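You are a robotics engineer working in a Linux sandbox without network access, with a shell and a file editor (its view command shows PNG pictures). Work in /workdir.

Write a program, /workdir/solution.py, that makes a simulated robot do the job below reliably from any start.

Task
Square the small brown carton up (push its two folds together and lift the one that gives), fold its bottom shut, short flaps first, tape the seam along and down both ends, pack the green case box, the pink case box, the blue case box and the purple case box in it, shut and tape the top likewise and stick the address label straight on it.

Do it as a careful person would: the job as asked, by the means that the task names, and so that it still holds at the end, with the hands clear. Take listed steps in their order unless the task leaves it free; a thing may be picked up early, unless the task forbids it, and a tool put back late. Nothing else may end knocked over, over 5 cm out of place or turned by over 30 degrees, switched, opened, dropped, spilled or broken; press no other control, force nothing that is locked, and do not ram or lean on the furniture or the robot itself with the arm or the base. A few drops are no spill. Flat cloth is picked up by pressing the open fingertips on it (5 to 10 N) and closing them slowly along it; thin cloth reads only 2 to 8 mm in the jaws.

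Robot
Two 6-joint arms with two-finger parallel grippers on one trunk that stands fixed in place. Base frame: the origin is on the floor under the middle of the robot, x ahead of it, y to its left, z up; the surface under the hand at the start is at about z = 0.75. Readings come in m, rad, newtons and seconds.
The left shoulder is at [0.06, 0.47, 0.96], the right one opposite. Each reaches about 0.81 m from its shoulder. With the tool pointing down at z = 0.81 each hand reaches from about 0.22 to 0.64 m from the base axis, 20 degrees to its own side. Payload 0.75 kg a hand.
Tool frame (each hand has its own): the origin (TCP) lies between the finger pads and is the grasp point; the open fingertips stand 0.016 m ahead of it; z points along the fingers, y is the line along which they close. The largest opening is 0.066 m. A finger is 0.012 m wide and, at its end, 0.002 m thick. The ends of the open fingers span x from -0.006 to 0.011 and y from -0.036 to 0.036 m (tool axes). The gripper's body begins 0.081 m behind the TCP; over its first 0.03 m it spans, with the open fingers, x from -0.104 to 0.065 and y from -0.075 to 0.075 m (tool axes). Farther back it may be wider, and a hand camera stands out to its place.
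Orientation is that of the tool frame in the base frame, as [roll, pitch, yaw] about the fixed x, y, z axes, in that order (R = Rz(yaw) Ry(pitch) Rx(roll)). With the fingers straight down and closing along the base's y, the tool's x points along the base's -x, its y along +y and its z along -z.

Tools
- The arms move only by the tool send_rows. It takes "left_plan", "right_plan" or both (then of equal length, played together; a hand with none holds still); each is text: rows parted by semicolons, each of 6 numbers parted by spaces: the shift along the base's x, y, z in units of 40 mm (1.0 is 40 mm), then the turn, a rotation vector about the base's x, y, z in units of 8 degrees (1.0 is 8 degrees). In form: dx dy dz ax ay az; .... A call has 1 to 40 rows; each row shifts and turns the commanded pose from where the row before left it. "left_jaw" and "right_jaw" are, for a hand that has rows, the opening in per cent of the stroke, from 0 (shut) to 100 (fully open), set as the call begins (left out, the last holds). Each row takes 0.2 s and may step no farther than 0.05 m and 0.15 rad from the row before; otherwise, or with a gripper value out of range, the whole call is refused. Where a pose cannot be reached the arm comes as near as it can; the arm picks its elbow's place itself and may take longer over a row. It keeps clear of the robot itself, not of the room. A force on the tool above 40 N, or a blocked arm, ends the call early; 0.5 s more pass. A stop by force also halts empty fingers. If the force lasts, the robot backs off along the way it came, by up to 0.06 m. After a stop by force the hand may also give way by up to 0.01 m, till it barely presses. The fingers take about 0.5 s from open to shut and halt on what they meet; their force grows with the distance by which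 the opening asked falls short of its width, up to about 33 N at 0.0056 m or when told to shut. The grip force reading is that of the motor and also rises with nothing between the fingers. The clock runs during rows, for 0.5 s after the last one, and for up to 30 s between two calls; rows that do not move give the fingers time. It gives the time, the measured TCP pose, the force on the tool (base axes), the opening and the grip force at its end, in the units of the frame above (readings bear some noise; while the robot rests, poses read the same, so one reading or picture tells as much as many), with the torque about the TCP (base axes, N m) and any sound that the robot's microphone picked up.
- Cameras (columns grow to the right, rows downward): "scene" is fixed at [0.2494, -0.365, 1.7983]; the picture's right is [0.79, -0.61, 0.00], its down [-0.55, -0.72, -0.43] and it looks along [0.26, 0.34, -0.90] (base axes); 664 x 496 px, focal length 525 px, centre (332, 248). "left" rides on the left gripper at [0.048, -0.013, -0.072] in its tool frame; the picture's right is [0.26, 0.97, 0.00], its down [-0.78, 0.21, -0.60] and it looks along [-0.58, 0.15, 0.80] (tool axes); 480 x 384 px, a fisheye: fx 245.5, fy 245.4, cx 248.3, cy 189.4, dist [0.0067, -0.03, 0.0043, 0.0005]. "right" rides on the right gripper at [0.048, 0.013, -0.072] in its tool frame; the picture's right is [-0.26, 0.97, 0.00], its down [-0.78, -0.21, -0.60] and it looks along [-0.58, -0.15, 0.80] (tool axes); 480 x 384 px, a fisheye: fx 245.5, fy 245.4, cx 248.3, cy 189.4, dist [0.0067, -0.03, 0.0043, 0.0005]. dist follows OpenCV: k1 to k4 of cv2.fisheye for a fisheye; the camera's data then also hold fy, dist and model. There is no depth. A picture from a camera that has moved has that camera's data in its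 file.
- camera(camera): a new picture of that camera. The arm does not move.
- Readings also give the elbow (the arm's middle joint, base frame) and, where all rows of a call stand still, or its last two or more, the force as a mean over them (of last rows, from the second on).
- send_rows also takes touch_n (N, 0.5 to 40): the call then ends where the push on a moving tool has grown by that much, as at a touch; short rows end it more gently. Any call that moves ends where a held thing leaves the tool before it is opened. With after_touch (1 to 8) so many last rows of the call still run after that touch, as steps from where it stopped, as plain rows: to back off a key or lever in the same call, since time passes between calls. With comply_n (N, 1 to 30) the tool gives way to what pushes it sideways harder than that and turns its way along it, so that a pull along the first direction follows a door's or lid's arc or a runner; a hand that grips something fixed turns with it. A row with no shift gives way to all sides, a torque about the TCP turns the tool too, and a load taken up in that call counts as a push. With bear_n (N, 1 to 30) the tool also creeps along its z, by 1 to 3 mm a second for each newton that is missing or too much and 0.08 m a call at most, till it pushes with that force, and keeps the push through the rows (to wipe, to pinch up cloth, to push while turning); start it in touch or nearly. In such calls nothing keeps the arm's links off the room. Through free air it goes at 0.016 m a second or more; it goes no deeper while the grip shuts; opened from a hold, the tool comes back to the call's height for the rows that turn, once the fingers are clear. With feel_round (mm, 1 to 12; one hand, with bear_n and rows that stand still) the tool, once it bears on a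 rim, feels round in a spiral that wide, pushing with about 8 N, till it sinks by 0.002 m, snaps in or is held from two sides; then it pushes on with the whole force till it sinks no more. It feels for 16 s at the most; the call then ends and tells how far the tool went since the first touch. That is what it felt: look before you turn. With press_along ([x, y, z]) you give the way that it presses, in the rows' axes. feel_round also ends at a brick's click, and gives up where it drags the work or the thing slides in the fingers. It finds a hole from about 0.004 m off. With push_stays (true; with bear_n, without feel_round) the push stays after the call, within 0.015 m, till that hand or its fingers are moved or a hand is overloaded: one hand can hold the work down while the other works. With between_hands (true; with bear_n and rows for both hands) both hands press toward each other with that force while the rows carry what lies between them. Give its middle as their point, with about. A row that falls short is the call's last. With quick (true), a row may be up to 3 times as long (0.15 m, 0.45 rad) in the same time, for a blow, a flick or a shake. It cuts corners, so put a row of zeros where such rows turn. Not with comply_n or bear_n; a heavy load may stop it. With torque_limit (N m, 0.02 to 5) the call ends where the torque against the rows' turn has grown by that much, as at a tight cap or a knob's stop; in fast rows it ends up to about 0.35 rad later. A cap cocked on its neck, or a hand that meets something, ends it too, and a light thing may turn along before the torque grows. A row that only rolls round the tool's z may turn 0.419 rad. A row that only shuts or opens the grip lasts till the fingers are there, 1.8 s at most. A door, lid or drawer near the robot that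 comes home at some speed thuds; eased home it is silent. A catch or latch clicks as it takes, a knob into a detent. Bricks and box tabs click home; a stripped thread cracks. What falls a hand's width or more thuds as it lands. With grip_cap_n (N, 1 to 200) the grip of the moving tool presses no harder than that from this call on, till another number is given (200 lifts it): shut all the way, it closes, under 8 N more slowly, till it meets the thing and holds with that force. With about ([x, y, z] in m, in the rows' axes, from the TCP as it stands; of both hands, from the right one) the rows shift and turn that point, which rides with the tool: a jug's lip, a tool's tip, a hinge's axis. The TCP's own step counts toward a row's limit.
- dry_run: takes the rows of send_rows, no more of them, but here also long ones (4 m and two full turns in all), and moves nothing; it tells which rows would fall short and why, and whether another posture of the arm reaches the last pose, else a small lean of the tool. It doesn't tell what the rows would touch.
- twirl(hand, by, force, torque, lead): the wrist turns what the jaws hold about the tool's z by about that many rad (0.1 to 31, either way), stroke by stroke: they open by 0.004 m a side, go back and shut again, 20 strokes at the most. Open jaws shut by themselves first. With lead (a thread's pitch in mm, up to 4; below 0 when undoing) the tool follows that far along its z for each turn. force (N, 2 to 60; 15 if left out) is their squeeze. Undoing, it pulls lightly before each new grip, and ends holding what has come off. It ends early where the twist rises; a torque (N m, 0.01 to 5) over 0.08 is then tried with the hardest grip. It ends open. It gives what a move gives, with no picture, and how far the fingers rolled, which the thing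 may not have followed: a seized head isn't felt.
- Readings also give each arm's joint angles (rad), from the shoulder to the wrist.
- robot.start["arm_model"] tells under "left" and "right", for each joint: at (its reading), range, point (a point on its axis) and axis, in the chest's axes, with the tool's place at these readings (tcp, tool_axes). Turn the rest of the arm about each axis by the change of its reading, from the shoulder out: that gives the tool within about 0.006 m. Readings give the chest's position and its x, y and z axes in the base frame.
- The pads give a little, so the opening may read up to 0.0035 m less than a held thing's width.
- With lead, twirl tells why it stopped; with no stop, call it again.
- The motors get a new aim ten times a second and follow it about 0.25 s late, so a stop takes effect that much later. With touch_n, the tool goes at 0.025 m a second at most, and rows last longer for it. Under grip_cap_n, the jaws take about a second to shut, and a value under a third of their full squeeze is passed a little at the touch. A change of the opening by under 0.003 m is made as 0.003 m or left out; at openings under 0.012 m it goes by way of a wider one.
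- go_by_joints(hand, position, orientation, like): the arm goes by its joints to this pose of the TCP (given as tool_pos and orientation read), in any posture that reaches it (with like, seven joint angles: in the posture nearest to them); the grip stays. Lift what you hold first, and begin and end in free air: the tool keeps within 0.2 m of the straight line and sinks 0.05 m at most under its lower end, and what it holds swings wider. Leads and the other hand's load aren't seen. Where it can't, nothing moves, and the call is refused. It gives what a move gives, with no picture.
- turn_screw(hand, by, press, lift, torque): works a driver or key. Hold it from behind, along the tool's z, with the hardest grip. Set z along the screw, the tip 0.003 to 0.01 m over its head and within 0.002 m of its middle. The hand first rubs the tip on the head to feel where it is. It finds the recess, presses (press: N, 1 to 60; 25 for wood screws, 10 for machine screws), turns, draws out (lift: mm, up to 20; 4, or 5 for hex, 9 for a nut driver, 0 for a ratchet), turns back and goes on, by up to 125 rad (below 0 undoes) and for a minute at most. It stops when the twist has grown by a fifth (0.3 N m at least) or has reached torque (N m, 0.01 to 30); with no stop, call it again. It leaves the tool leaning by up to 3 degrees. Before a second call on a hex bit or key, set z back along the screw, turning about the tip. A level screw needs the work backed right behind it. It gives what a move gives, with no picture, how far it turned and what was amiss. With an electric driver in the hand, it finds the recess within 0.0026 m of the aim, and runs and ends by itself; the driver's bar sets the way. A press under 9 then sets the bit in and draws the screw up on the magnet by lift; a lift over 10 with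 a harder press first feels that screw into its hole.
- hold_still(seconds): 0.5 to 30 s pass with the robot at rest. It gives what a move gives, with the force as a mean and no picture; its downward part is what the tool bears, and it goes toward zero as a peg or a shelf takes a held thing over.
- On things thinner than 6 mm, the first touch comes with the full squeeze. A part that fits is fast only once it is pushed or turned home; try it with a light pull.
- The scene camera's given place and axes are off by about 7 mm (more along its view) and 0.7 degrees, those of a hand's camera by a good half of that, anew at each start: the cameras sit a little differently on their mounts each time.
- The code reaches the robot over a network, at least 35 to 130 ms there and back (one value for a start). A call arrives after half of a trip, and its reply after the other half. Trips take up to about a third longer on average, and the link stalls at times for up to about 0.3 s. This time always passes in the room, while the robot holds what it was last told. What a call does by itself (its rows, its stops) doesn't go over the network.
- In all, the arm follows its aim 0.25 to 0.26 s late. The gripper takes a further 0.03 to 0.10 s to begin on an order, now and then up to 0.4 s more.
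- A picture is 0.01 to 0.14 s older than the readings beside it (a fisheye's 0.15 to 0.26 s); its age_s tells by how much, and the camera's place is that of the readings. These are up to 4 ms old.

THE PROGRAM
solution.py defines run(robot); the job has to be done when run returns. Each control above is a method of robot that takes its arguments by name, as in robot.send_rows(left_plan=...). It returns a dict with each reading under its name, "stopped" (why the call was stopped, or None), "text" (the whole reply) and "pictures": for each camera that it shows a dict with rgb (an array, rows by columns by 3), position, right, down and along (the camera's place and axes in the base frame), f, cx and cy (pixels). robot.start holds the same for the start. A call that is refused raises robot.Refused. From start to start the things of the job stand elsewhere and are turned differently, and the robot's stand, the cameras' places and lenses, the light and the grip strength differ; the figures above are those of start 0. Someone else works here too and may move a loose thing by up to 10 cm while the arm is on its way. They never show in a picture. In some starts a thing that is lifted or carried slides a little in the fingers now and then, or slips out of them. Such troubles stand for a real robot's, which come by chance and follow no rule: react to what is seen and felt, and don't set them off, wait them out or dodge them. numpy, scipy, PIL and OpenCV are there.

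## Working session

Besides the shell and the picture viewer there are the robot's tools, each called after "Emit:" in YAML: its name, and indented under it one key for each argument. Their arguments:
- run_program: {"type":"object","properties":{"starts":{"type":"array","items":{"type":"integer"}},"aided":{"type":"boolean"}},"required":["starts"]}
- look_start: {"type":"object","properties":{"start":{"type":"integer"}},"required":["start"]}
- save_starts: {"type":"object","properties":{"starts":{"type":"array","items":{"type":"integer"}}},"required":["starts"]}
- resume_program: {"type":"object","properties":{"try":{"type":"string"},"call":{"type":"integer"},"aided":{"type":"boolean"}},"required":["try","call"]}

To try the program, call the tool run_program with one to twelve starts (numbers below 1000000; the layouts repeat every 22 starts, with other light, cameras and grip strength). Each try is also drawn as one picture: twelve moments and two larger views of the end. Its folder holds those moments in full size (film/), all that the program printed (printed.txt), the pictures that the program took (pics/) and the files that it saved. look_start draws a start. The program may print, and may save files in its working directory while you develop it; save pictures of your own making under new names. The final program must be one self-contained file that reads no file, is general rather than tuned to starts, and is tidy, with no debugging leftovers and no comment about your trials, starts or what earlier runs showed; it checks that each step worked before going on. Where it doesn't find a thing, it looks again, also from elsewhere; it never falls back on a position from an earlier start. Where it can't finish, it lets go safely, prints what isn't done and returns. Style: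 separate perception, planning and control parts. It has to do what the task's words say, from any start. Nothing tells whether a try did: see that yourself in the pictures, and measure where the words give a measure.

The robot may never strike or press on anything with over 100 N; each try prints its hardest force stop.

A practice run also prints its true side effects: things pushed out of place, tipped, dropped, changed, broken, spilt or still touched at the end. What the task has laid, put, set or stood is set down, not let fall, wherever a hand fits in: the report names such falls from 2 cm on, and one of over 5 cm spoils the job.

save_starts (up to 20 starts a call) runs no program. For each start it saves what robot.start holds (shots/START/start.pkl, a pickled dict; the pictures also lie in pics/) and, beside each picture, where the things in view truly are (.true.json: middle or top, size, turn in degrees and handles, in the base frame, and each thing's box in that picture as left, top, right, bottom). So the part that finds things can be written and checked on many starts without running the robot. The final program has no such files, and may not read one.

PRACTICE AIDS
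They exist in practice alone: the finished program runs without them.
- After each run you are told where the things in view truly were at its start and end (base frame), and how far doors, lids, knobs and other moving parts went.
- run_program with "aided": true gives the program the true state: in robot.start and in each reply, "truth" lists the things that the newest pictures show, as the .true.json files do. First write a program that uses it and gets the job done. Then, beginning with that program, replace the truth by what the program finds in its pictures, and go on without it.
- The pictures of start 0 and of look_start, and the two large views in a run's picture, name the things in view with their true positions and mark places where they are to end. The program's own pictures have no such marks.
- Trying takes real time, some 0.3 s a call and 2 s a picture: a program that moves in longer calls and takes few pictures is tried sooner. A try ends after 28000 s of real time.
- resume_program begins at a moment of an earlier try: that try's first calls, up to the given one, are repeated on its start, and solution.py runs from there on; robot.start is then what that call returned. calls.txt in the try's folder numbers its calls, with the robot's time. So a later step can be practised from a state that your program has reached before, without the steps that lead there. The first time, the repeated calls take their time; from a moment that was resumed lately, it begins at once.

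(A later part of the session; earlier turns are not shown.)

```bash
cd /workdir && cat final/d_planning.py final/e_control.py
```

```text
# ======================================================================================
# Planning: hand poses, and ways that keep clear of the room
# ======================================================================================

TIP = 0.016
WIDE = 0.066
REACH = 0.588
FURNITURE = Shape.joined([Shape.block((-0.13, 0, 0.73), (0.60, 1.6, 0.20)), Shape.block((-0.35, 0, 1.3), (0.2, 0.2, 1.0)),
                          Shape.block((0.90, -0.2, 0.88), (0.24, 1.0, 0.27))])
GUN_BALLS = np.array([[*GUN_ROLL + rz(a) @ X * 0.03, 0.033] for a in range(0, 360, 60)]
                     + [[x, 0.034, 0, 0.018] for x in np.arange(-0.28, -0.16, 0.025)]
                     + [[x, y, z, 0.014] for x, y in ((0, 0), (-0.012, 0.02), (-0.04, 0.015)) for z in (-0.015, 0.015)])


class NoRoom(Trouble):
    """No way was found for a move."""


def box_balls(width):
    return np.array([[x, *side * (box_size(width)[1:] - BOX[2]) * 0.7, 0.022] for x in (-0.033, 0, 0.033) for side in (-1, 1)])


def hand_balls(hand, opening):
    """The hand as balls (x, y, z, radius) in the tool's frame."""
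    balls = [(x, y, -0.085, 0.016) for x in (-0.01, 0.01) for y in np.linspace(-0.06, 0.06, 7)]
    balls += [(0, 0, z, 0.036) for z in (-0.125, -0.16, -0.20)]
    balls += [(0.047, -0.013 * SIDE[hand], -0.083, 0.019), (-0.05, 0, -0.118, 0.02)]
    balls += [(-0.085, y, -0.122, 0.026) for y in (-0.008, 0.008)]
    for back in (0.002, 0.011, 0.022, 0.035, 0.050, 0.068):
        radius = 0.001 + 0.19 * back
        balls += [(x * (0.006 + 0.285 * back - radius), y * (opening / 2 + radius), TIP - back, radius)
                  for x in (-1, 1) for y in (-1, 1)]
    return np.array(balls)


def hand_gap(hand, pose, shape, opening, behind=0.01):
    """How near the hand, from so far behind its grasp point on, comes to a shape."""
    balls = hand_balls(hand, opening)
    balls = placed_balls(balls[balls[:, 2] < -behind], pose)
    return (shape.distance(balls[:, :3]) - balls[:, 3]).min()


def placed_balls(balls, pose):
    return np.column_stack([pose[0] + balls[:, :3] @ pose[1].T, balls[:, 3]])


def arm_balls(hand, q, balls):
    """The hand's balls at these joint angles, and seven more along the forearm and the upper arm."""
    pose, points, _ = chain(hand, q)
    base, elbow, wrist = points[1:4]
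    links = [[*elbow + (wrist - elbow) * share, 0.032] for share in (0.82, 0.62, 0.42, 0.2)]
    links += [[*base + (elbow - base) * share, 0.05] for share in (1.0, 0.7, 0.4)]
    return np.vstack([placed_balls(balls, pose), links])


def gaps(balls, others):
    """How far each ball is from the nearest of the others."""
    return (cdist(balls[:, :3], others[:, :3]) - others[:, 3]).min(1) - balls[:, 3]


class Room:
    """What an arm, with these balls for its hand and load, has to keep clear of. `wall` is the least y that is free.
    `top` is the direction in the tool's frame of the load's upper side, which may not be turned down."""

    def __init__(self, hand, balls, shapes, wall, other_arm=None, top=None):
        self.hand, self.balls, self.wall, self.other_arm, self.top = hand, balls, wall, other_arm, top
        self.shape = Shape.joined([FURNITURE, *shapes])

    def clearance(self, q):
        if self.top is not None and fk(self.hand, q)[1][2] @ self.top < -0.2:
            return -1.0
        balls = arm_balls(self.hand, q, self.balls)
        least = (self.shape.distance(balls[:, :3]) - balls[:, 3]).min()
        outer = balls[:len(self.balls)][np.hypot(self.balls[:, 0], self.balls[:, 1]) > 0.045]
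        least = min(least, gaps(outer, balls[-7:]).min() + 0.015, (balls[:, 1:3] - balls[:, 3:] - [self.wall, TABLE]).min())
        if self.other_arm is not None:
            least = min(least, gaps(balls, self.other_arm).min() - 0.008)
        return least


def clear_options(hand, make, options, shapes, opening, least=0.004, behind=0.01):
    """Those options at whose poses the hand keeps clear of the shapes, one for each pose; tight ones cost more."""
    kept = []
    for cost, *arguments in options:
        gap = min(hand_gap(hand, pose[:2], shape, opening, behind) for pose, shape in zip(make(*arguments), shapes))
        if gap >= least:
            kept.append((cost + max(0, 1 - (gap - least) / 0.01), *arguments))
    return kept


def with_tip(tip, axes, across=0.0):
    """The pose that has its fingertip there; `across` picks a point off the middle, along the tool's y."""
    return np.array(tip) - axes @ [0, across, TIP], axes


def tip_of(pose):
    return pose[0] + pose[1][:, 2] * TIP


def pointing(way, pitch, roll=0):
    """Axes of a hand that points along a level direction, pitched down; unrolled, its jaws close level."""
    return frame(way * cos(pitch) - Z * sin(pitch), np.cross(Z, way)) @ rz(roll)


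def between(a, b, share):
    return a[0] + (b[0] - a[0]) * share, turn(rotvec(b[1] @ a[1].T) * share) @ a[1]


def nearest(hand, pose, q):
    """The joint angles for a pose that lie nearest to q, or None."""
    return min(ik(hand, pose[:2]), key=lambda found: np.abs(found - q).sum(), default=None)


def strain(hand, q):
    """From 0 up: how near joint angles come to their limits, to a straight wrist and to full reach."""
    to_limit = min((q - JOINT_MIN).min(), (JOINT_MAX - q).min())
    return (max(0, 1 - to_limit / 0.3) ** 2 + max(0, 1 - abs(q[4]) / 0.4) ** 2
            + max(0, (stretch(hand, fk(hand, q)) - 0.54) / 0.06) ** 2)


def postures(hand, poses):
    """Every run of joint angles that follows the poses without a jump."""
    dense = [poses[0][:2]]
    for a, b in zip(poses, poses[1:]):
        count = math.ceil(max(norm(b[0] - a[0]) / 0.04, norm(rotvec(b[1] @ a[1].T)) / 0.25, 1e-3))
        dense += [between(a, b, (k + 1) / count) for k in range(count)]
    for first in ik(hand, dense[0]):
        run = [first]
        for pose in dense[1:]:
            q = nearest(hand, pose, run[-1])
            if q is None or np.abs(q - run[-1]).max() > 0.9 or stretch(hand, pose) > REACH:
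                break
            run.append(q)
        else:
            yield run


def choose(room, make, options, now, least=0.004, roomy=0.02, laziness=0.06):
    """Each option is a cost and the arguments from which `make` makes poses. Gives the arguments of the
    best one that the arm can follow in the clear, the joint angles with which it begins, and its whole cost."""
    hand = room.hand
    runs = [(cost + 2 * max(strain(hand, q) for q in run) + laziness * np.abs(run[0] - now).sum(), run, arguments)
            for cost, *arguments in options for run in postures(hand, make(*arguments))]
    best, result = np.inf, None
    for cost, run, arguments in sorted(runs, key=lambda r: r[0]):
        if cost >= best:
            break
        clearance = min(room.clearance(q) for q in run)
        cost += 2 * max(0, 1 - (clearance - least) / roomy) ** 2
        if clearance >= least and cost < best:
            best, result = cost, (arguments, run[0], cost)
    if result is None:
        raise NoRoom(f'the {hand} hand has no room for the next move')
    return result


def free_way(room, start, goal, margin=0.025):
    """Joint angles to pass on the way from start to goal. Near either end less than the margin will do."""
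    hand, rng = room.hand, np.random.default_rng(0)
    ends = [(fk(hand, q), min(margin, room.clearance(q))) for q in (start, goal)]

    def clear(a, b):
        count = math.ceil(max((np.abs(b - a) * [6, 6, 5, 2, 2, 1.5]).max() / 0.2, 1))
        for q in np.linspace(a, b, count + 1)[rng.permutation(count + 1)]:
            at = fk(hand, q)[0]
            if room.clearance(q) < min([margin] + [c + 0.2 * norm(at - pose[0]) for pose, c in ends]) - 0.002:
                return False
        return True

    stops = [start, goal]
    for (pose, _), q in zip(ends, (start, goal)):
        for back, up in ((0, 0.025), (0, 0.07), (0.06, 0), (0.05, 0.14), (0.12, 0.04)):
            stops.append(nearest(hand, shifted(pose, Z * up - pose[1][:, 2] * back), q))
    stops = stops[:2] + [q for q in stops[2:] if q is not None and stretch(hand, fk(hand, q)) < REACH]
    for extra in (0, 25, 60):
        for _ in range(extra):
            q = start + (goal - start) * rng.random() + rng.normal(size=6) * [0.35, 0.35, 0.35, 0.3, 0.4, 0.3]
            q = np.clip(q - [0, 0.25, 0.1, 0, 0, 0], JOINT_MIN + 0.1, JOINT_MAX - 0.1)
            if room.clearance(q) > margin and stretch(hand, fk(hand, q)) < 0.58:
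                stops.append(q)
        length = cdist(stops, stops, 'minkowski', w=[4, 4, 3, 1, 1, 0.4])
        queue, done = [(length[0, 1], 0.0, (0,))], set()
        while queue:
            _, gone, way = heapq.heappop(queue)
            if way[-1] in done or (len(way) > 1 and not clear(stops[way[-2]], stops[way[-1]])):
                continue
            if way[-1] == 1:
                return [stops[i] for i in way[1:]]
            done.add(way[-1])
            for i in set(range(len(stops))) - done:
                further = gone + length[way[-1], i] + 0.1
                heapq.heappush(queue, (further + length[i, 1], further, way + (i,)))
    raise NoRoom(f'the {hand} arm finds no free way')


def looking(hand, target, distance, bearing, elevation, roll=0):
    """The pose from which the hand's camera sees the target clear of the fingers, from that bearing."""
    sight = unit([-0.33, 0.09 * SIDE[hand], 0.94])
    towards = pointing(-rz(bearing) @ X, elevation, roll)
    axes = towards @ frame(sight, Y).T
    return target - towards[:, 2] * distance - axes @ [0.048, -0.013 * SIDE[hand], -0.072], axes


# ======================================================================================
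# Control: soft joints with sag and friction, and the cameras
# ======================================================================================

ROW_TIME = 0.2
STIFFNESS = np.array([170, 200, 350, 70, 300, 20.0])
SAG = np.array([0, 3.9, 1.5, 15, 7, 0]) * 1e-3
PLAY = np.array([2.2, 10, 6.8, 2.2, 4, 2.2]) * 1e-3
PLAY_UNDER_LOAD = np.array([0, 1.25, 0, 0, 0, 0]) * 1e-3
MOST_TRIM = np.array([0.01] * 3 + [0.07] * 3)


class Halt(Trouble):
    """The robot ended a move early."""


class Arm:
    """One arm: its true joint angles as wanted and as read, and the pose that the robot aims at."""

    def __init__(self, hand, world):
        self.hand, self.world = hand, world
        self.reading = self.goal = self.aim = self.anchor = None
        self.push, self.side, self.trim = np.zeros(3), np.ones(6), np.zeros(6)
        self.opening = self.gap = WIDE
        self.load = None

    @property
    def joints(self):
        return self.reading + self.world.offsets(self.hand)

    @property
    def pose(self):
        return fk(self.hand, self.joints)

    @property
    def wanted(self):
        return fk(self.hand, self.goal)

    def balls(self, opening=None):
        balls = hand_balls(self.hand, self.gap if opening is None else opening)
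        return balls if self.load is None else np.vstack([balls, placed_balls(self.load.balls, self.load.pose)])

    def rest_here(self):
        """After a stop the robot aims at the pose that it reads."""
        self.goal = self.anchor = self.joints
        self.aim, self.push, self.trim = fk(self.hand, self.reading), np.zeros(3), np.zeros(6)

    def aim_for(self, q, push):
        """The pose to command so that the arm gets to q and pushes with that force there."""
        (at, axes), points, joint_axes = chain(self.hand, q)

        def torque(place, force):
            return (np.cross(joint_axes, place - points) * force).sum(1)

        elbow, wrist = points[2:4]
        weight = (torque(0.3 * points[1] + 0.7 * elbow, -7.8 * Z) * (np.arange(6) < 2)
                  + torque((elbow + wrist) / 2, -7.4 * Z) * (np.arange(6) < 3)
                  + torque(wrist + axes @ [-0.008, 0, 0.085], -7.4 * Z))
        if self.load is None:
            target = q + torque(at + axes[:, 2] * TIP, push) / STIFFNESS
        else:
            target = q + (torque(at + axes @ self.load.pose[0], push)
                          + torque(at + axes @ self.load.middle, self.load.weight * Z)) / STIFFNESS
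        moved = (target - self.anchor) * self.side
        self.side = np.where(moved < -0.0015, -self.side, self.side)
        self.anchor = np.where((moved > 0) | (moved < -0.0015), target, self.anchor)
        lead = self.side * (PLAY + PLAY_UNDER_LOAD * np.abs(weight)) - SAG * weight
        at, axes = fk(self.hand, target + lead - self.world.offsets(self.hand))
        return at + self.trim[:3], turn(self.trim[3:]) @ axes

    def leg(self, step, speed, spin):
        """For a step, given as joint angles or as (place, axes[, push]): its count of rows, and its points."""
        start, pose, pushed = self.goal, self.wanted, self.push
        straight = isinstance(step, tuple)
        end = step[:2] if straight else fk(self.hand, step)
        push = np.array(step[2], float) if straight and len(step) > 2 else np.zeros(3)
        far, angle = norm(end[0] - pose[0]), norm(rotvec(end[1] @ pose[1].T))
        if not straight:
            change = np.abs(step - start)
            far, angle = max(far, change[:3].max() * 0.4), max(angle, change.max())

        def point(share):
            q = nearest(self.hand, between(pose, end, share), self.goal) if straight else start + (step - start) * share
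            if q is None or np.abs(q - self.goal).max() > 1.0:
                raise Trouble(f'the {self.hand} arm cannot follow its way')
            self.goal, self.push = q, pushed + (push - pushed) * share
            return self.aim_for(q, self.push)

        time = max(far / speed, math.degrees(angle) / spin, norm(push - pushed) / 25)
        return max(1, math.ceil(time / ROW_TIME - 1e-6)), point


class Load:
    """A held thing: its pose in the tool's frame, its shape, the balls that wrap it, and its weight.
    `rest` are joint angles at which it can be held out of the way."""

    def __init__(self, name, pose, shape, balls, weight, rest=None):
        self.name, self.pose, self.shape, self.balls, self.weight, self.rest = name, pose, shape, balls, weight, rest

    @property
    def middle(self):
        return self.pose[0] + self.pose[1] @ self.balls[:, :3].mean(0)


class Body:
    """Both arms and the cameras."""

    def __init__(self, robot, world):
        self.robot, self.world = robot, world
        self.arms = {hand: Arm(hand, world) for hand in HANDS}
        self.heard, self.adrift = '', set(HANDS)
        self._read(robot.start)
        for arm in self.arms.values():
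            arm.rest_here()

    def _read(self, reply):
        for hand, arm in self.arms.items():
            arm.reading = np.delete(np.array(reply[f'{hand}_joint angles'], float), 2)
            arm.gap = reply[f'{hand}_finger_gap']
        self.heard += str(reply.get('heard') or '')

    def _send(self, aims, openings, options):
        """Sends each hand through its list of commanded poses. Card that merely brushes past both fingers
        makes the robot stop as for a lost load; the move then goes on from there."""
        arms, last = [self.arms[hand] for hand in aims], [self.arms[hand].aim for hand in aims]
        rows, short = [], set()
        for k, poses in enumerate(zip(*aims.values())):
            steps = np.array([np.r_[(p - q) / 0.04, rotvec(R @ S.T) / math.radians(8)] for (p, R), (q, S) in zip(poses, last)])
            parts = math.ceil(max(np.linalg.norm(steps.reshape(-1, 3), axis=1).max() / 1.04, 1e-3))
            rows, last = rows + [(k, steps / parts)] * parts, poses
        for hand, opening in openings.items():
            self.arms[hand].opening = opening
            options = {**options, f'{hand}_jaw': min(100.0, 100 * opening / WIDE)}
        for first in range(0, len(rows), 40):
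            plans = {f'{hand}_plan': '; '.join(' '.join(f'{v:.5f}' for v in steps[i]) for _, steps in rows[first:first + 40])
                     for i, hand in enumerate(aims)}
            reply = self.robot.send_rows(**plans, **options)
            self._read(reply)
            short.update(hand for hand in aims if f'{hand} hand out of reach' in reply['text'])
            if not reply['stopped']:
                continue
            self.adrift.update(aims)
            brushed = re.search(r'row (\d+) \((left|right) hand\): the held thing left', reply['stopped'])
            if not brushed or self.arms[brushed[2]].load is not None:
                for arm in arms:
                    arm.rest_here()
                raise Halt(reply['stopped'])
            for arm in arms:
                arm.aim = fk(arm.hand, arm.reading)
            k = rows[min(first + int(brushed[1]), len(rows)) - 1][0]
            return self._send({hand: poses[k:] for hand, poses in aims.items()}, openings, options)
        for arm, pose in zip(arms, last):
            arm.aim = arm.aim_for(arm.joints, arm.push) if arm.hand in short else pose
        self.adrift |= short

    def move(self, speed=0.06, spin=30, jaws=None, rest=0, grip=None, **ways):
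        """Takes the hands through their steps together. `jaws` are openings; `rest` is a time at the end."""
        ways = {hand: way if isinstance(way, list) else [way] for hand, way in ways.items()}
        arms = [self.arms[hand] for hand in HANDS if hand in ways or hand in (jaws or {})]
        before = [(arm.goal, arm.push, arm.side, arm.anchor) for arm in arms]
        aims = {arm.hand: [] for arm in arms}
        try:
            for k in range(max(map(len, ways.values()), default=0)):
                legs = {hand: self.arms[hand].leg(way[k], speed, spin) for hand, way in ways.items() if k < len(way)}
                count = max(rows for rows, _ in legs.values())
                for arm, share in itertools.product(arms, np.arange(1, count + 1) / count):
                    aims[arm.hand].append(legs[arm.hand][1](share) if arm.hand in legs else (aims[arm.hand] or [arm.aim])[-1])
        except Trouble:
            for arm, state in zip(arms, before):
                arm.goal, arm.push, arm.side, arm.anchor = state
            raise
        for arm in arms:
            aims[arm.hand] += (aims[arm.hand] or [arm.aim])[-1:] * max(round(rest / ROW_TIME), not ways)
        self._send(aims, jaws or {}, {} if grip is None else {'grip_cap_n': grip})

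    def settle(self, *hands, within=0.0015, tries=3):
        """In free air: takes out what the hands are still off their wanted poses."""
        for _ in range(tries):
            aims = {}
            for arm in (self.arms[hand] for hand in hands):
                (at, axes), (want_at, want_axes) = arm.pose, arm.wanted
                if norm(tip_of(arm.pose) - tip_of(arm.wanted)) > within or norm(rotvec(axes @ want_axes.T)) > 0.015:
                    short = arm.goal - arm.joints
                    arm.side = np.where(np.abs(short) > 0.003, np.sign(short), arm.side)
                    arm.trim = np.clip(arm.trim + 0.8 * np.r_[want_at - at, rotvec(want_axes @ axes.T)], -MOST_TRIM, MOST_TRIM)
                    aims[arm.hand] = [arm.aim_for(arm.goal, arm.push)]
            if not aims:
                return
            self._send(aims, {}, {})

    def room(self, hand, without=(), opening=None):
        """The room as the hand finds it now, but for the named things or the other arm."""
        arm, other = self.arms[hand], self.arms[OTHER[hand]]
        shapes = [self.world.shape(name) for name in self.world.things if name not in without]
        other_arm = None if other.hand in without else arm_balls(other.hand, other.joints, other.balls())
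        top = None if arm.load is None else arm.load.pose[1][:, 2]
        return Room(hand, arm.balls(opening), shapes, self.world.wall, other_arm, top)

    def _by_joints(self, hand, q):
        """Has the robot itself take the arm to q by its joints, after which its aim is known. Tells whether it did."""
        arm = self.arms[hand]
        place, axes = arm.aim_for(q, np.zeros(3))
        try:
            reply = self.robot.go_by_joints(hand=hand, position=place.tolist(), like=np.insert(q, 2, 0).tolist(),
                                            orientation=Rotation.from_matrix(axes).as_euler('xyz').tolist())
        except self.robot.Refused:
            return False
        self._read(reply)
        if reply['stopped']:
            arm.rest_here()
            raise Halt(reply['stopped'])
        arm.goal, arm.aim, arm.push = q, (place, axes), np.zeros(3)
        self.adrift.discard(hand)
        return True

    def travel(self, hand, goal, opening=None):
        """Takes a hand through free air to those joint angles. Rows cannot lead the wrist through its straight
        position, so that part of the way is gone by the joints."""
        arm, jaws = self.arms[hand], None if opening is None else {hand: opening}
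        speed, spin = (0.16, 36) if arm.load is None else (0.1, 25)
        for _ in range(3):
            room = self.room(hand, opening=max(arm.gap, opening or 0))
            way, arm.trim = [arm.goal, *free_way(room, arm.goal, goal)], np.zeros(6)
            if hand in self.adrift and room.clearance(arm.joints) > 0.03:
                self._by_joints(hand, arm.goal)
            steps = []
            for a, b in zip(way, way[1:]):
                if a[4] * b[4] < 0:
                    before, after = (a + (b - a) * np.clip((a[4] - side * np.sign(a[4])) / (a[4] - b[4]), 0, 1) for side in (0.3, -0.3))
                    self.move(speed, spin, jaws, **{hand: steps + [before]})
                    self._by_joints(hand, after)
                    steps = []
                steps.append(b)
            self.move(speed, spin, jaws, **{hand: steps})
            off = arm.joints - goal
            if abs(goal[4]) < 0.3:
                off[[3, 5]] = off[3] + off[5]
            if np.abs(off).max() < 0.25:
                return
            arm.goal = arm.anchor = arm.joints
        raise Trouble(f'the {hand} arm did not get where it was sent')

    def approach(self, hand, make, options, opening=None, least=0.004, **room):
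        """Chooses among the options and goes to the first pose of the best. Gives that option's arguments."""
        arguments, q, _ = choose(self.room(hand, opening=opening, **room), make, options, self.arms[hand].goal, least)
        self.travel(hand, q, opening)
        return arguments

    def listen(self):
        """The sounds since this was last asked."""
        heard, self.heard = self.heard, ''
        return heard

    def wait(self, seconds):
        self._read(self.robot.hold_still(seconds=seconds))

    def view(self, camera):
        picture = self.robot.camera(camera=camera)['pictures'][camera]
        return self.world.view(camera, picture, self.arms[camera].reading if camera in HANDS else None)
```

```bash
cd /workdir && cat final/f_looking.py final/g_boxes.py
```

```text
# ======================================================================================
# Looking about
# ======================================================================================

PARKED = {'left': np.array([-0.05, -0.6, 1.8, 0, 1.7, 0]), 'right': np.array([-0.15, -0.6, 1.8, 0, 1.7, 0])}
# Views over the table: x and y of the spot looked at, then the camera's distance, bearing, elevation and roll.
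ROUND = {'left': [(0.46, 0.22, 0.40, 150, 70, 0), (0.60, 0.10, 0.42, 160, 48, 25), (0.42, -0.04, 0.40, 95, 48, -30),
                  (0.42, 0.14, 0.36, 70, 66, -35), (0.46, 0.06, 0.38, 175, 58, 45)],
         'right': [(0.50, -0.48, 0.42, 180, 68, 0), (0.60, -0.16, 0.42, 200, 48, -25), (0.42, -0.04, 0.40, 265, 48, 30),
                   (0.44, -0.24, 0.36, 290, 66, 35), (0.48, -0.40, 0.38, 160, 58, -45)]}
OVER_THE_SIDE = (0.44, 0.52, 0.36, 180, 72, 0)
LYING_DOUBT = np.array([0.004, 0.004, 0, 3, 0, 0])


class Scout:
    """Takes the pictures that keep the estimate up to date. `lying` names the things that lie on the table."""

    def __init__(self, body):
        self.body, self.world, self.lying, self.view = body, body.world, set(BUILD), None
        self.surveyed = False

    def look(self, camera, sought=None):
        """Takes in a picture, looks in it for things that aren't where they were, and gives the verdicts."""
        self.view = self.body.view(camera)
        verdict = self.world.learn(self.view)
        lost = [name for name in sorted(self.lying)
                if name not in self.world or (verdict[name] is False and (camera == 'scene' or name == sought))]
        trusted = camera == 'scene' or self.surveyed or any(verdict.values())
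        if trusted and sum(self.world.find(self.view, name) for name in lost):
            verdict = self.world.learn(self.view)
        if verdict.get('gun') and not self.surveyed:
            self.world.wall = self.world['gun'][1] - WALL_BEYOND_GUN
        return verdict

    def park(self, *hands):
        for arm in (self.body.arms[hand] for hand in hands):
            rest = PARKED[arm.hand] if arm.load is None else arm.load.rest
            if rest is not None and np.abs(arm.goal - rest).max() > 0.01:
                self.body.travel(arm.hand, rest)

    def look_from(self, hand, x, y, distance, bearing, elevation, roll, height=TABLE, sought=None):
        def make(more, steeper):
            return [looking(hand, np.array([x, y, height]), distance + more, bearing, elevation + steeper, roll)]

        options = [(10 * more + 0.02 * abs(steeper), more, steeper) for more in (0, 0.04, 0.09) for steeper in (0, -10, 10)]
        try:
            self.body.approach(hand, make, options, WIDE, least=0.03)
        except NoRoom:
            return {}
        self.body.move(rest=0.4, jaws={hand: WIDE})
        return self.look(hand, sought)

    def survey(self):
        """Finds all things, and learns from them how the cameras and the joints are off."""
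        self.park(*HANDS)
        self.look('scene')
        for _ in range(2):
            for hand in HANDS:
                for spot in ROUND[hand]:
                    self.look_from(hand, *spot)
                self.park(hand)
            self.look('scene')
            missing = [name for name in BUILD if name not in self.world]
            if not missing and max(self.world.unsure(hand) for hand in HANDS) < 1.0:
                break
        if missing:
            raise Trouble('not found: ' + ', '.join(missing))
        self.surveyed = True

    def sees(self, name, doubt, *cameras):
        """Doubts a thing's numbers anew and tells whether any of the cameras finds it there."""
        self.world.expect(name, self.world[name], doubt)
        return any([self.look(camera, name).get(name) for camera in cameras])

    def locate(self, name, doubt=LYING_DOUBT):
        """Makes sure where a thing is: from above, then with free hands out of the way, then with their cameras."""
        if self.sees(name, doubt, 'scene'):
            return
        self.park(*HANDS)
        if self.sees(name, 2.5 * np.array(doubt), 'scene'):
            return
        self.search(name)

    def search(self, name):
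        """Looks all over the table for a thing: from above, and then with the free hands' cameras."""
        if name != 'carton':
            self.world.forget(name)
            if self.look('scene').get(name):
                return
        for hand in [hand for hand in HANDS if self.body.arms[hand].load is None]:
            spots = [OVER_THE_SIDE] * (hand == 'left' and name in COLOURS) + ROUND[hand]
            seen = any(self.look_from(hand, *spot, sought=name).get(name) for spot in spots)
            self.park(hand)
            if seen and self.look('scene').get(name) is not False:
                return
        raise Trouble(f'not found: {name}')

    def _from_sides(self):
        """Has each free hand look at the carton from its own side. Gives the views."""
        views = []
        for hand in [hand for hand in HANDS if self.body.arms[hand].load is None]:
            x, y, height = Carton(self.world['carton']).middle
            if self.look_from(hand, x, y, 0.34, 118 * SIDE[hand], 38, 0, height + 0.03):
                views.append(self.view)
        return views

    def examine(self, doubt):
        """Finds the carton from above, and then looks at it from the sides. Gives the views."""
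        self.locate('carton', np.maximum(doubt, carton_doubt(place=0.025, yaw=6)))
        return [self.view] + self._from_sides()

    def take_stock(self):
        """After trouble: finds out in what state the carton is, and finds the other things again."""
        self.park(*HANDS)
        if not self.surveyed:
            return
        world, doubt = self.world, carton_doubt(place=0.008, yaw=3)
        states = Carton(world['carton']).after_mishap()
        world.expect('carton', world.recognise([self.body.view('scene')], states, 0.04)[1].numbers, doubt)
        self.look('scene')
        views, found = [self.view] + self._from_sides(), Carton(world['carton'])
        states = [state.but(place=found.middle[:2], yaw=found.yaw) for state in states]
        world.expect('carton', world.recognise(views, states, 0.01)[1].numbers, doubt)
        self.park(*HANDS)
        self.look('scene')
        for name in sorted(self.lying - set(world.things)):
            self.search(name)

# ======================================================================================
# The steps: moving the boxes
# ======================================================================================

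BOX_GRIP, BOX_WEIGHT = 12, 0.8
GAP_UNDER_BOX = 0.008
PACKING_TILT = 19
FLAT_THICKNESS = 0.008
HELD_DOUBT = (0.005, 0.001, 0.005, 2.5, 7, 2.5)
LEANS = (0, -15, 15, -30, 30, -45, 45, -55, 55)
CARRYING_LAZINESS = 0.6


def box_grip(lean, flip, skew=0):
    """The tool's pose in a box's frame: the jaws close on its long sides, a little above its middle."""
    return with_tip((0, 0, 0.002), rx(skew) @ ry(lean) @ frame(-Z, flip * Y))


def backed(pose, back, up=0.0):
    return shifted(pose, Z * up - pose[1][:, 2] * back)


def corners(shape):
    p = shape.panels
    return np.concatenate([p[:, 0] + a * p[:, 1] + b * p[:, 2] for a in (0, 0.25, 0.5, 0.75, 1) for b in (0, 0.5, 1)])


class Skill:
    """What the steps have in common."""

    def __init__(self, body, scout):
        self.body, self.scout, self.world, self.arms = body, scout, body.world, body.arms

    @property
    def carton(self):
        return Carton(self.world['carton'])

    @property
    def doubt(self):
        """How far the standing carton's numbers may be off."""
        upper = self.carton.upper
        return carton_doubt(place=0.008, yaw=3, shear=4 if upper.max() < 45 else 1.5, upper=2 * (upper.min() < 85))

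    def refine(self, doubt, *cameras):
        """With the hands near it: makes sure that the carton is still there, and takes up its place more closely."""
        before = self.carton
        if not self.scout.sees('carton', doubt, *cameras) or norm(self.carton.middle - before.middle) > 0.014:
            raise Trouble('the carton is not where it was')

    def confirm(self):
        """Makes sure, as far as the arms let it be seen from above, that the carton has not been moved."""
        trial = copy.deepcopy(self.world)
        trial.expect('carton', trial['carton'], carton_doubt(place=0.006, yaw=2))
        if trial.learn(self.body.view('scene'))['carton'] is False or norm(trial['carton'][:2] - self.carton.middle[:2]) > 0.009:
            raise Trouble('the carton is not where it was')

    def holding(self, hand, pose):
        """The tool's pose at which the held thing has that pose."""
        return compose(pose, inverse(self.arms[hand].load.pose))

    def _lost(self, hand):
        """Tells whether the load has left the fingers; if so, it is to be looked for on the table."""
        arm = self.arms[hand]
        if arm.load is None or arm.load.name == 'label' or arm.gap > 0.015:
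            return False
        self.scout.lying.add(arm.load.name)
        self.world.fallen.add(arm.load.name)
        arm.load = None
        return True

    def _check_grip(self, hand):
        if self._lost(hand):
            raise Trouble(f'the {hand} hand has lost what it held')

    def check_load(self, hand, camera=None, doubt=HELD_DOUBT, backdrop=None):
        """Makes sure that the hand still holds its load. Takes up how that lies in the fingers, and tells whether it could."""
        self.body.move(**{hand: []}, rest=0.4)
        self._check_grip(hand)
        arm = self.arms[hand]
        load = arm.load
        pose = fit_held(self.body.view(camera or hand), load.shape, compose(arm.pose, load.pose), inverse(load.pose)[0], doubt, backdrop)
        if pose is not None:
            load.pose = compose(inverse(arm.pose), pose)
        return pose is not None

    def back_off(self, hand):
        """Ends any push, lets go of what is no load, and draws the hand back by the clearest of a few ways."""
        body, arm = self.body, self.arms[hand]
        body.move(**{hand: []}, rest=1.0)
        self._lost(hand)
        if np.abs(arm.joints - PARKED[hand]).max() < 0.2:
            return
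        arm.goal, arm.trim = arm.joints, np.zeros(6)
        body.move(0.03, **{hand: arm.goal}, jaws={hand: max(arm.opening, min(arm.gap + 0.014, WIDE))} if arm.load is None else {}, rest=0.4)
        room, here = body.room(hand), arm.wanted
        ways = [nearest(hand, backed(here, back, up), arm.goal) for back, up in ((0.05, 0.01), (0.04, 0.03), (0.02, 0.05), (0, 0.06))]
        ways = [q for q in ways if q is not None and np.abs(q - arm.goal).max() < 0.8]
        if ways:
            body.move(0.03, **{hand: max(ways, key=lambda q: room.clearance(q) + room.clearance((q + arm.goal) / 2))})

    def drag(self, hand, name, spot, goal, force, opening):
        """Presses the fingertips on a spot of a thing's top and slides it to the goal (x, y, yaw). They grip the
        better, the steeper they stand."""
        now = self.world[name]
        middle, swing = np.r_[now[:2], 0], goal[2] - now[3]

        def make(bearing, pitch, roll, push=0):
            axes = pointing(rz(bearing) @ X, pitch, roll)
            path = [with_tip(middle + share * np.r_[goal[:2] - now[:2], 0] + rz(share * swing) @ (spot - middle),
                             rz(share * swing) @ axes) for share in (0, 0.5, 1)]
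            way = np.r_[unit(goal[:2] - now[:2]) * 0.3, -1]
            on = [(*shifted(pose, Z * (0.004 + 0.005 * cos(pitch))), push * (way if k else -Z)) for k, pose in enumerate(path)]
            return [shifted(path[0], Z * 0.04), shifted(path[0], Z * 0.015), *on, shifted(path[-1], Z * 0.04)]

        options = [((90 - pitch) / 15, bearing, pitch, roll) for bearing in range(-90, 91, 15)
                   for pitch in (88, 78, 68, 60, 53, 46) for roll in (0, 180)]
        arguments = self.body.approach(hand, make, options, opening, without=[name])
        poses = make(*arguments, force)
        self.body.move(**{hand: poses[1]})
        self.body.settle(hand)
        self.body.move(0.03, **{hand: poses[2]}, rest=0.4)
        self.body.move(0.04, 15, **{hand: poses[3:5]}, rest=0.4)
        self.body.move(0.04, **{hand: [(*self.arms[hand].pose, -0.5 * force * Z), shifted(self.arms[hand].pose, Z * 0.05)]})
        now[[0, 1, 3]] = goal
        return now


class Boxes(Skill):
    """Picks boxes up and sets them down."""

    def __init__(self, body, scout):
        super().__init__(body, scout)
        self.packed, self.widths, self.awkward = [], {}, set()

    def _to_box(self, colour, lean, flip, skew):
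        grip = compose(rigid_pose(self.world[colour]), box_grip(lean, flip, skew))
        return [backed(grip, 0.03, 0.025), backed(grip, 0.005, 0.022), grip, shifted(grip, Z * 0.06)]

    @staticmethod
    def _to_place(held, numbers):
        down = compose(rigid_pose(numbers), inverse(held))
        return [shifted(down, Z * 0.06), shifted(down, Z * GAP_UNDER_BOX)]

    def _grips_to(self, hand, colour, places):
        """The grips by which the hand can take the box up and set it down at one of the places. Those cost
        least that need little turning of the joints in between, which keeps the box low and steady."""
        room, grips = self.body.room(hand, [colour, OTHER[hand]], WIDE), []
        for lean, flip in itertools.product(LEANS, (1, -1)):
            with contextlib.suppress(NoRoom):
                skews = [(abs(lean) / 90 + abs(skew) / 15, lean, flip, skew) for skew in (0, -9, 9)]
                grip, q, cost = choose(room, functools.partial(self._to_box, colour), skews, PARKED[hand], 0.002)
                setting_down = functools.partial(self._to_place, inverse(box_grip(lean, flip)))
                grips.append((cost + choose(room, setting_down, places, q, 0.005, laziness=CARRYING_LAZINESS)[2], *grip))
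        return grips

    def pick(self, hand, colour, grips):
        """Takes the box up by one of those grips; tells whether it lay there and is held now."""
        body, arm = self.body, self.arms[hand]
        before = self.world[colour]
        grip = body.approach(hand, functools.partial(self._to_box, colour), grips, WIDE, 0.002, without=[colour])
        body.settle(hand, within=0.003, tries=1)
        if not self.scout.sees(colour, LYING_DOUBT, hand, 'scene'):
            self.scout.locate(colour)
            return False
        if norm(self.world[colour][:2] - before[:2]) > 0.015 or abs(wrap(self.world[colour][3] - before[3])) > 10:
            return False
        poses = self._to_box(colour, *grip)
        body.move(**{hand: poses[1]})
        body.settle(hand)
        body.move(0.04, **{hand: poses[2]})
        body.settle(hand, within=0.003, tries=1)
        body.move(jaws={hand: 0}, grip=BOX_GRIP, rest=1.2)
        if abs(arm.gap - before[6]) > 0.005:
            body.move(jaws={hand: WIDE}, rest=0.6)
            body.move(**{hand: poses[3]})
            self.world.forget(colour)
            self.world.fallen.add(colour)
            raise Trouble(f'the {colour} box was not gripped')
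        held = compose(inverse(arm.pose), rigid_pose(self.world[colour]))
        arm.load = Load(colour, (held[0] * [1, 0, 1], box_grip(*grip[:2])[1].T), Shape.block((0, 0, 0), box_size(before[6]), colour),
                        box_balls(before[6]), BOX_WEIGHT)
        self.widths[colour] = before[6]
        self.world.forget(colour)
        self.scout.lying.discard(colour)
        body.move(**{hand: poses[3]}, rest=0.6)
        self._check_grip(hand)
        return True

    def put(self, hand, places):
        """Sets the held box on the table at the best of the places, each a cost and the box's numbers."""
        body, arm = self.body, self.arms[hand]
        make = functools.partial(self._to_place, arm.load.pose)
        (numbers,), q, _ = choose(body.room(hand, opening=WIDE), make, places, arm.goal, 0.002, laziness=CARRYING_LAZINESS)
        body.travel(hand, q)
        above, near = make(numbers)
        body.move(**{hand: near})
        body.settle(hand, within=0.003, tries=1)
        body.move(0.03, **{hand: shifted(near, -Z * (GAP_UNDER_BOX + 0.002))})
        self._check_grip(hand)
        body.move(jaws={hand: WIDE}, rest=0.6)
        self.world.expect(arm.load.name, numbers, LYING_DOUBT)
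        self.scout.lying.add(arm.load.name)
        arm.load = None
        body.move(**{hand: above})

    def _places(self, hand, colour):
        """Free places for a box: aside for the left hand, and between the hands for the right one.
        The flat carton serves as a place, too."""
        if hand == 'left':
            spots = [(4 * abs(x - 0.4) + 3 * y, x, y) for x in (0.33, 0.40, 0.47, 0.54) for y in (0.44, 0.50, 0.56, 0.62)]
        else:
            spots = [(6 * abs(y - 0.02), x, y) for x in (0.34, 0.38, 0.42) for y in np.arange(-0.04, 0.13, 0.03)]
        others = [name for name in self.world.things if name not in (colour, 'carton')]
        width = self.world[colour][6] if colour in self.world else self.widths[colour]
        shape, card, places = Shape.joined([self.world.shape(name) for name in others]), self.world.shape('carton'), []
        for (cost, x, y), swing in itertools.product(spots, (0, -15, 15) if hand == 'left' else range(-90, 90, 15)):
            box = resting_box(x, y, heading([x, y, 0] - shoulder('left')) + swing, width)
            points = corners(BUILD[colour](box))
            to_card = card.distance(points[points[:, 2] < TABLE + 0.001] + Z * FLAT_THICKNESS)
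            if (shape.distance(points).min() > 0.018 and all(norm(self.world[name][:2] - [x, y]) > 0.115 for name in others)
                    and (to_card.min() > 0.018 or to_card.max() < 0.006)):
                box[2] += FLAT_THICKNESS * (to_card.max() < 0.006)
                places += [(cost + abs(swing) / 60, box + [0, 0, 0, half, 0, 0, 0]) for half in (0, 180)]
        return places

    def _draw_near(self, colour):
        """Slides a box that no hand can grip toward a shoulder and away from other things, as far as there is room."""
        now, tried = self.world[colour], []
        others = Shape.joined([self.world.shape(name) for name in self.world.things if name != colour])
        points, axes = corners(self.world.shape(colour)), rigid_pose(now)[1]
        for hand, bearing in itertools.product(HANDS, range(-100, 101, 20)):
            away = (now[:3] - shoulder(hand)) * [1, 1, 0]
            way = -rz(bearing) @ unit(away)
            spot = now[:3] + Z * (now[2] - TABLE) + axes[:, 0] * 0.025 * (way @ axes[:, 0])
            for length in np.arange(0.02, 0.17, 0.02):
                gap, line = others.distance(points + way * length).min(), away + way * length
                if gap < min(0.012, others.distance(points).min()) or now[0] + way[0] * length < 0.35:
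                    break
                reach = norm(line) - 0.1 * abs(cos(now[3] - heading(line))) ** 3
                cost = max(reach, 0.53) + 0.1 * length + 0.5 * norm(away) + max(0, 0.05 - gap)
                tried.append((cost, hand, spot, np.r_[(now[:3] + way * length)[:2], now[3]]))
        self.scout.park(*HANDS)
        for _, hand, spot, goal in sorted(tried, key=lambda t: t[0])[:30]:
            with contextlib.suppress(NoRoom):
                self.world.expect(colour, self.drag(hand, colour, spot, goal, 5, 0), 3 * LYING_DOUBT)
                self.scout.park(hand)
                return self.scout.locate(colour, 3 * LYING_DOUBT)
        raise Trouble(f'the {colour} box cannot be reached')

    def in_way(self, depth=1.0):
        """The boxes on the table, less far ahead than `depth`, that don't lie ready at the left side yet."""
        boxes = {colour: self.world[colour] for colour in COLOURS if colour in self.world}
        return sorted((colour for colour, box in boxes.items() if box[0] < depth and (box[1] < 0.39 or box[4] or colour in self.awkward)),
                      key=lambda colour: -boxes[colour][1])

    def clear_away(self, colours):
        """Brings one of those boxes a stage nearer to its place at the left side."""
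        for hand, colour in itertools.product(HANDS, colours):
            places = self._places(hand, colour)
            grips = self._grips_to(hand, colour, places)
            if grips:
                self.scout.park(OTHER[hand])
                if self.pick(hand, colour, grips):
                    self.put(hand, places)
                    self.awkward.discard(colour)
                    self.scout.look('scene')
                return
        self._draw_near(colours[0])

    def set_down_held(self):
        for hand, arm in self.arms.items():
            if arm.load is not None and arm.load.name in COLOURS:
                self.put(hand, self._places(hand, arm.load.name))

    def _into_slot(self, slot, width, held, half):
        """The way down into a corner of the carton. The box is tilted so that the hand stays between the flaps."""
        carton, poses = self.carton, []
        height = TABLE + 2 * CARD + box_size(width) @ [0, sin(PACKING_TILT), cos(PACKING_TILT)] / 2
        for along, near, up, tilt in ((0.04, 0.02, 0.20, 0.3), (0.058, 0.032, 0.125, 1), (0.058, 0.030, 0.075, 1),
                                      (0.058, 0.028, 0.04, 1), (0.058, 0.032, GAP_UNDER_BOX, 1)):
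            middle = np.r_[carton.at(along * slot[0], near * slot[1], 0)[:2], height + up]
            axes = rz(carton.yaw + 90) @ rx(PACKING_TILT * tilt * slot[1]) @ rz(half)
            poses.append(compose((middle, axes), inverse(held)))
        return poses

    def pack(self, colour):
        """Sets a box into the next corner of the open carton."""
        body, arm, ways = self.body, self.arms['left'], [(0, 0), (0, 180)]
        slot = ((-1, -1), (-1, 1), (1, -1), (1, 1))[len(self.packed)]
        width = self.world[colour][6]
        room = Room('left', hand_balls('left', width + 0.008), [self.carton.shape], self.world.wall)

        def fitting(lean):
            make = functools.partial(self._into_slot, slot, width, inverse(box_grip(lean, 1)))
            try:
                return choose(room, make, ways, PARKED['left'], 0, 0.008)[2]
            except NoRoom:
                return np.inf

        costs = {lean: fitting(lean) + abs(lean) / 60 for lean in range(-30, 31, 6)}
        grips = [(cost, lean * flip, flip, 0) for lean, cost in costs.items() if cost < np.inf for flip in (1, -1)]
        if not grips:
            raise NoRoom('the left hand finds no way into the carton')
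        try:
            if not self.pick('left', colour, grips):
                return
        except NoRoom:
            return self.awkward.add(colour)
        self.scout.locate('carton', STANDING_DOUBT * carton_doubt(place=1, yaw=1))
        room = body.room('left', COLOURS, width + 0.002)
        (half,), q, _ = choose(room, functools.partial(self._into_slot, slot, width, arm.load.pose), ways, arm.goal, -0.003, 0.008)
        body.travel('left', q)
        self.check_load('left')
        self.confirm()
        poses = self._into_slot(slot, width, arm.load.pose, half)
        body.move(left=poses[:2])
        body.settle('left')
        body.move(0.04, left=poses[2:])
        body.settle('left', within=0.003, tries=1)
        body.move(0.02, left=shifted(poses[-1], -Z * (GAP_UNDER_BOX + 0.001)))
        self._check_grip('left')
        body.move(jaws={'left': width + 0.010}, rest=0.8)
        arm.load = None
        self.packed.append(colour)
        body.move(0.05, left=poses[::-1])
```

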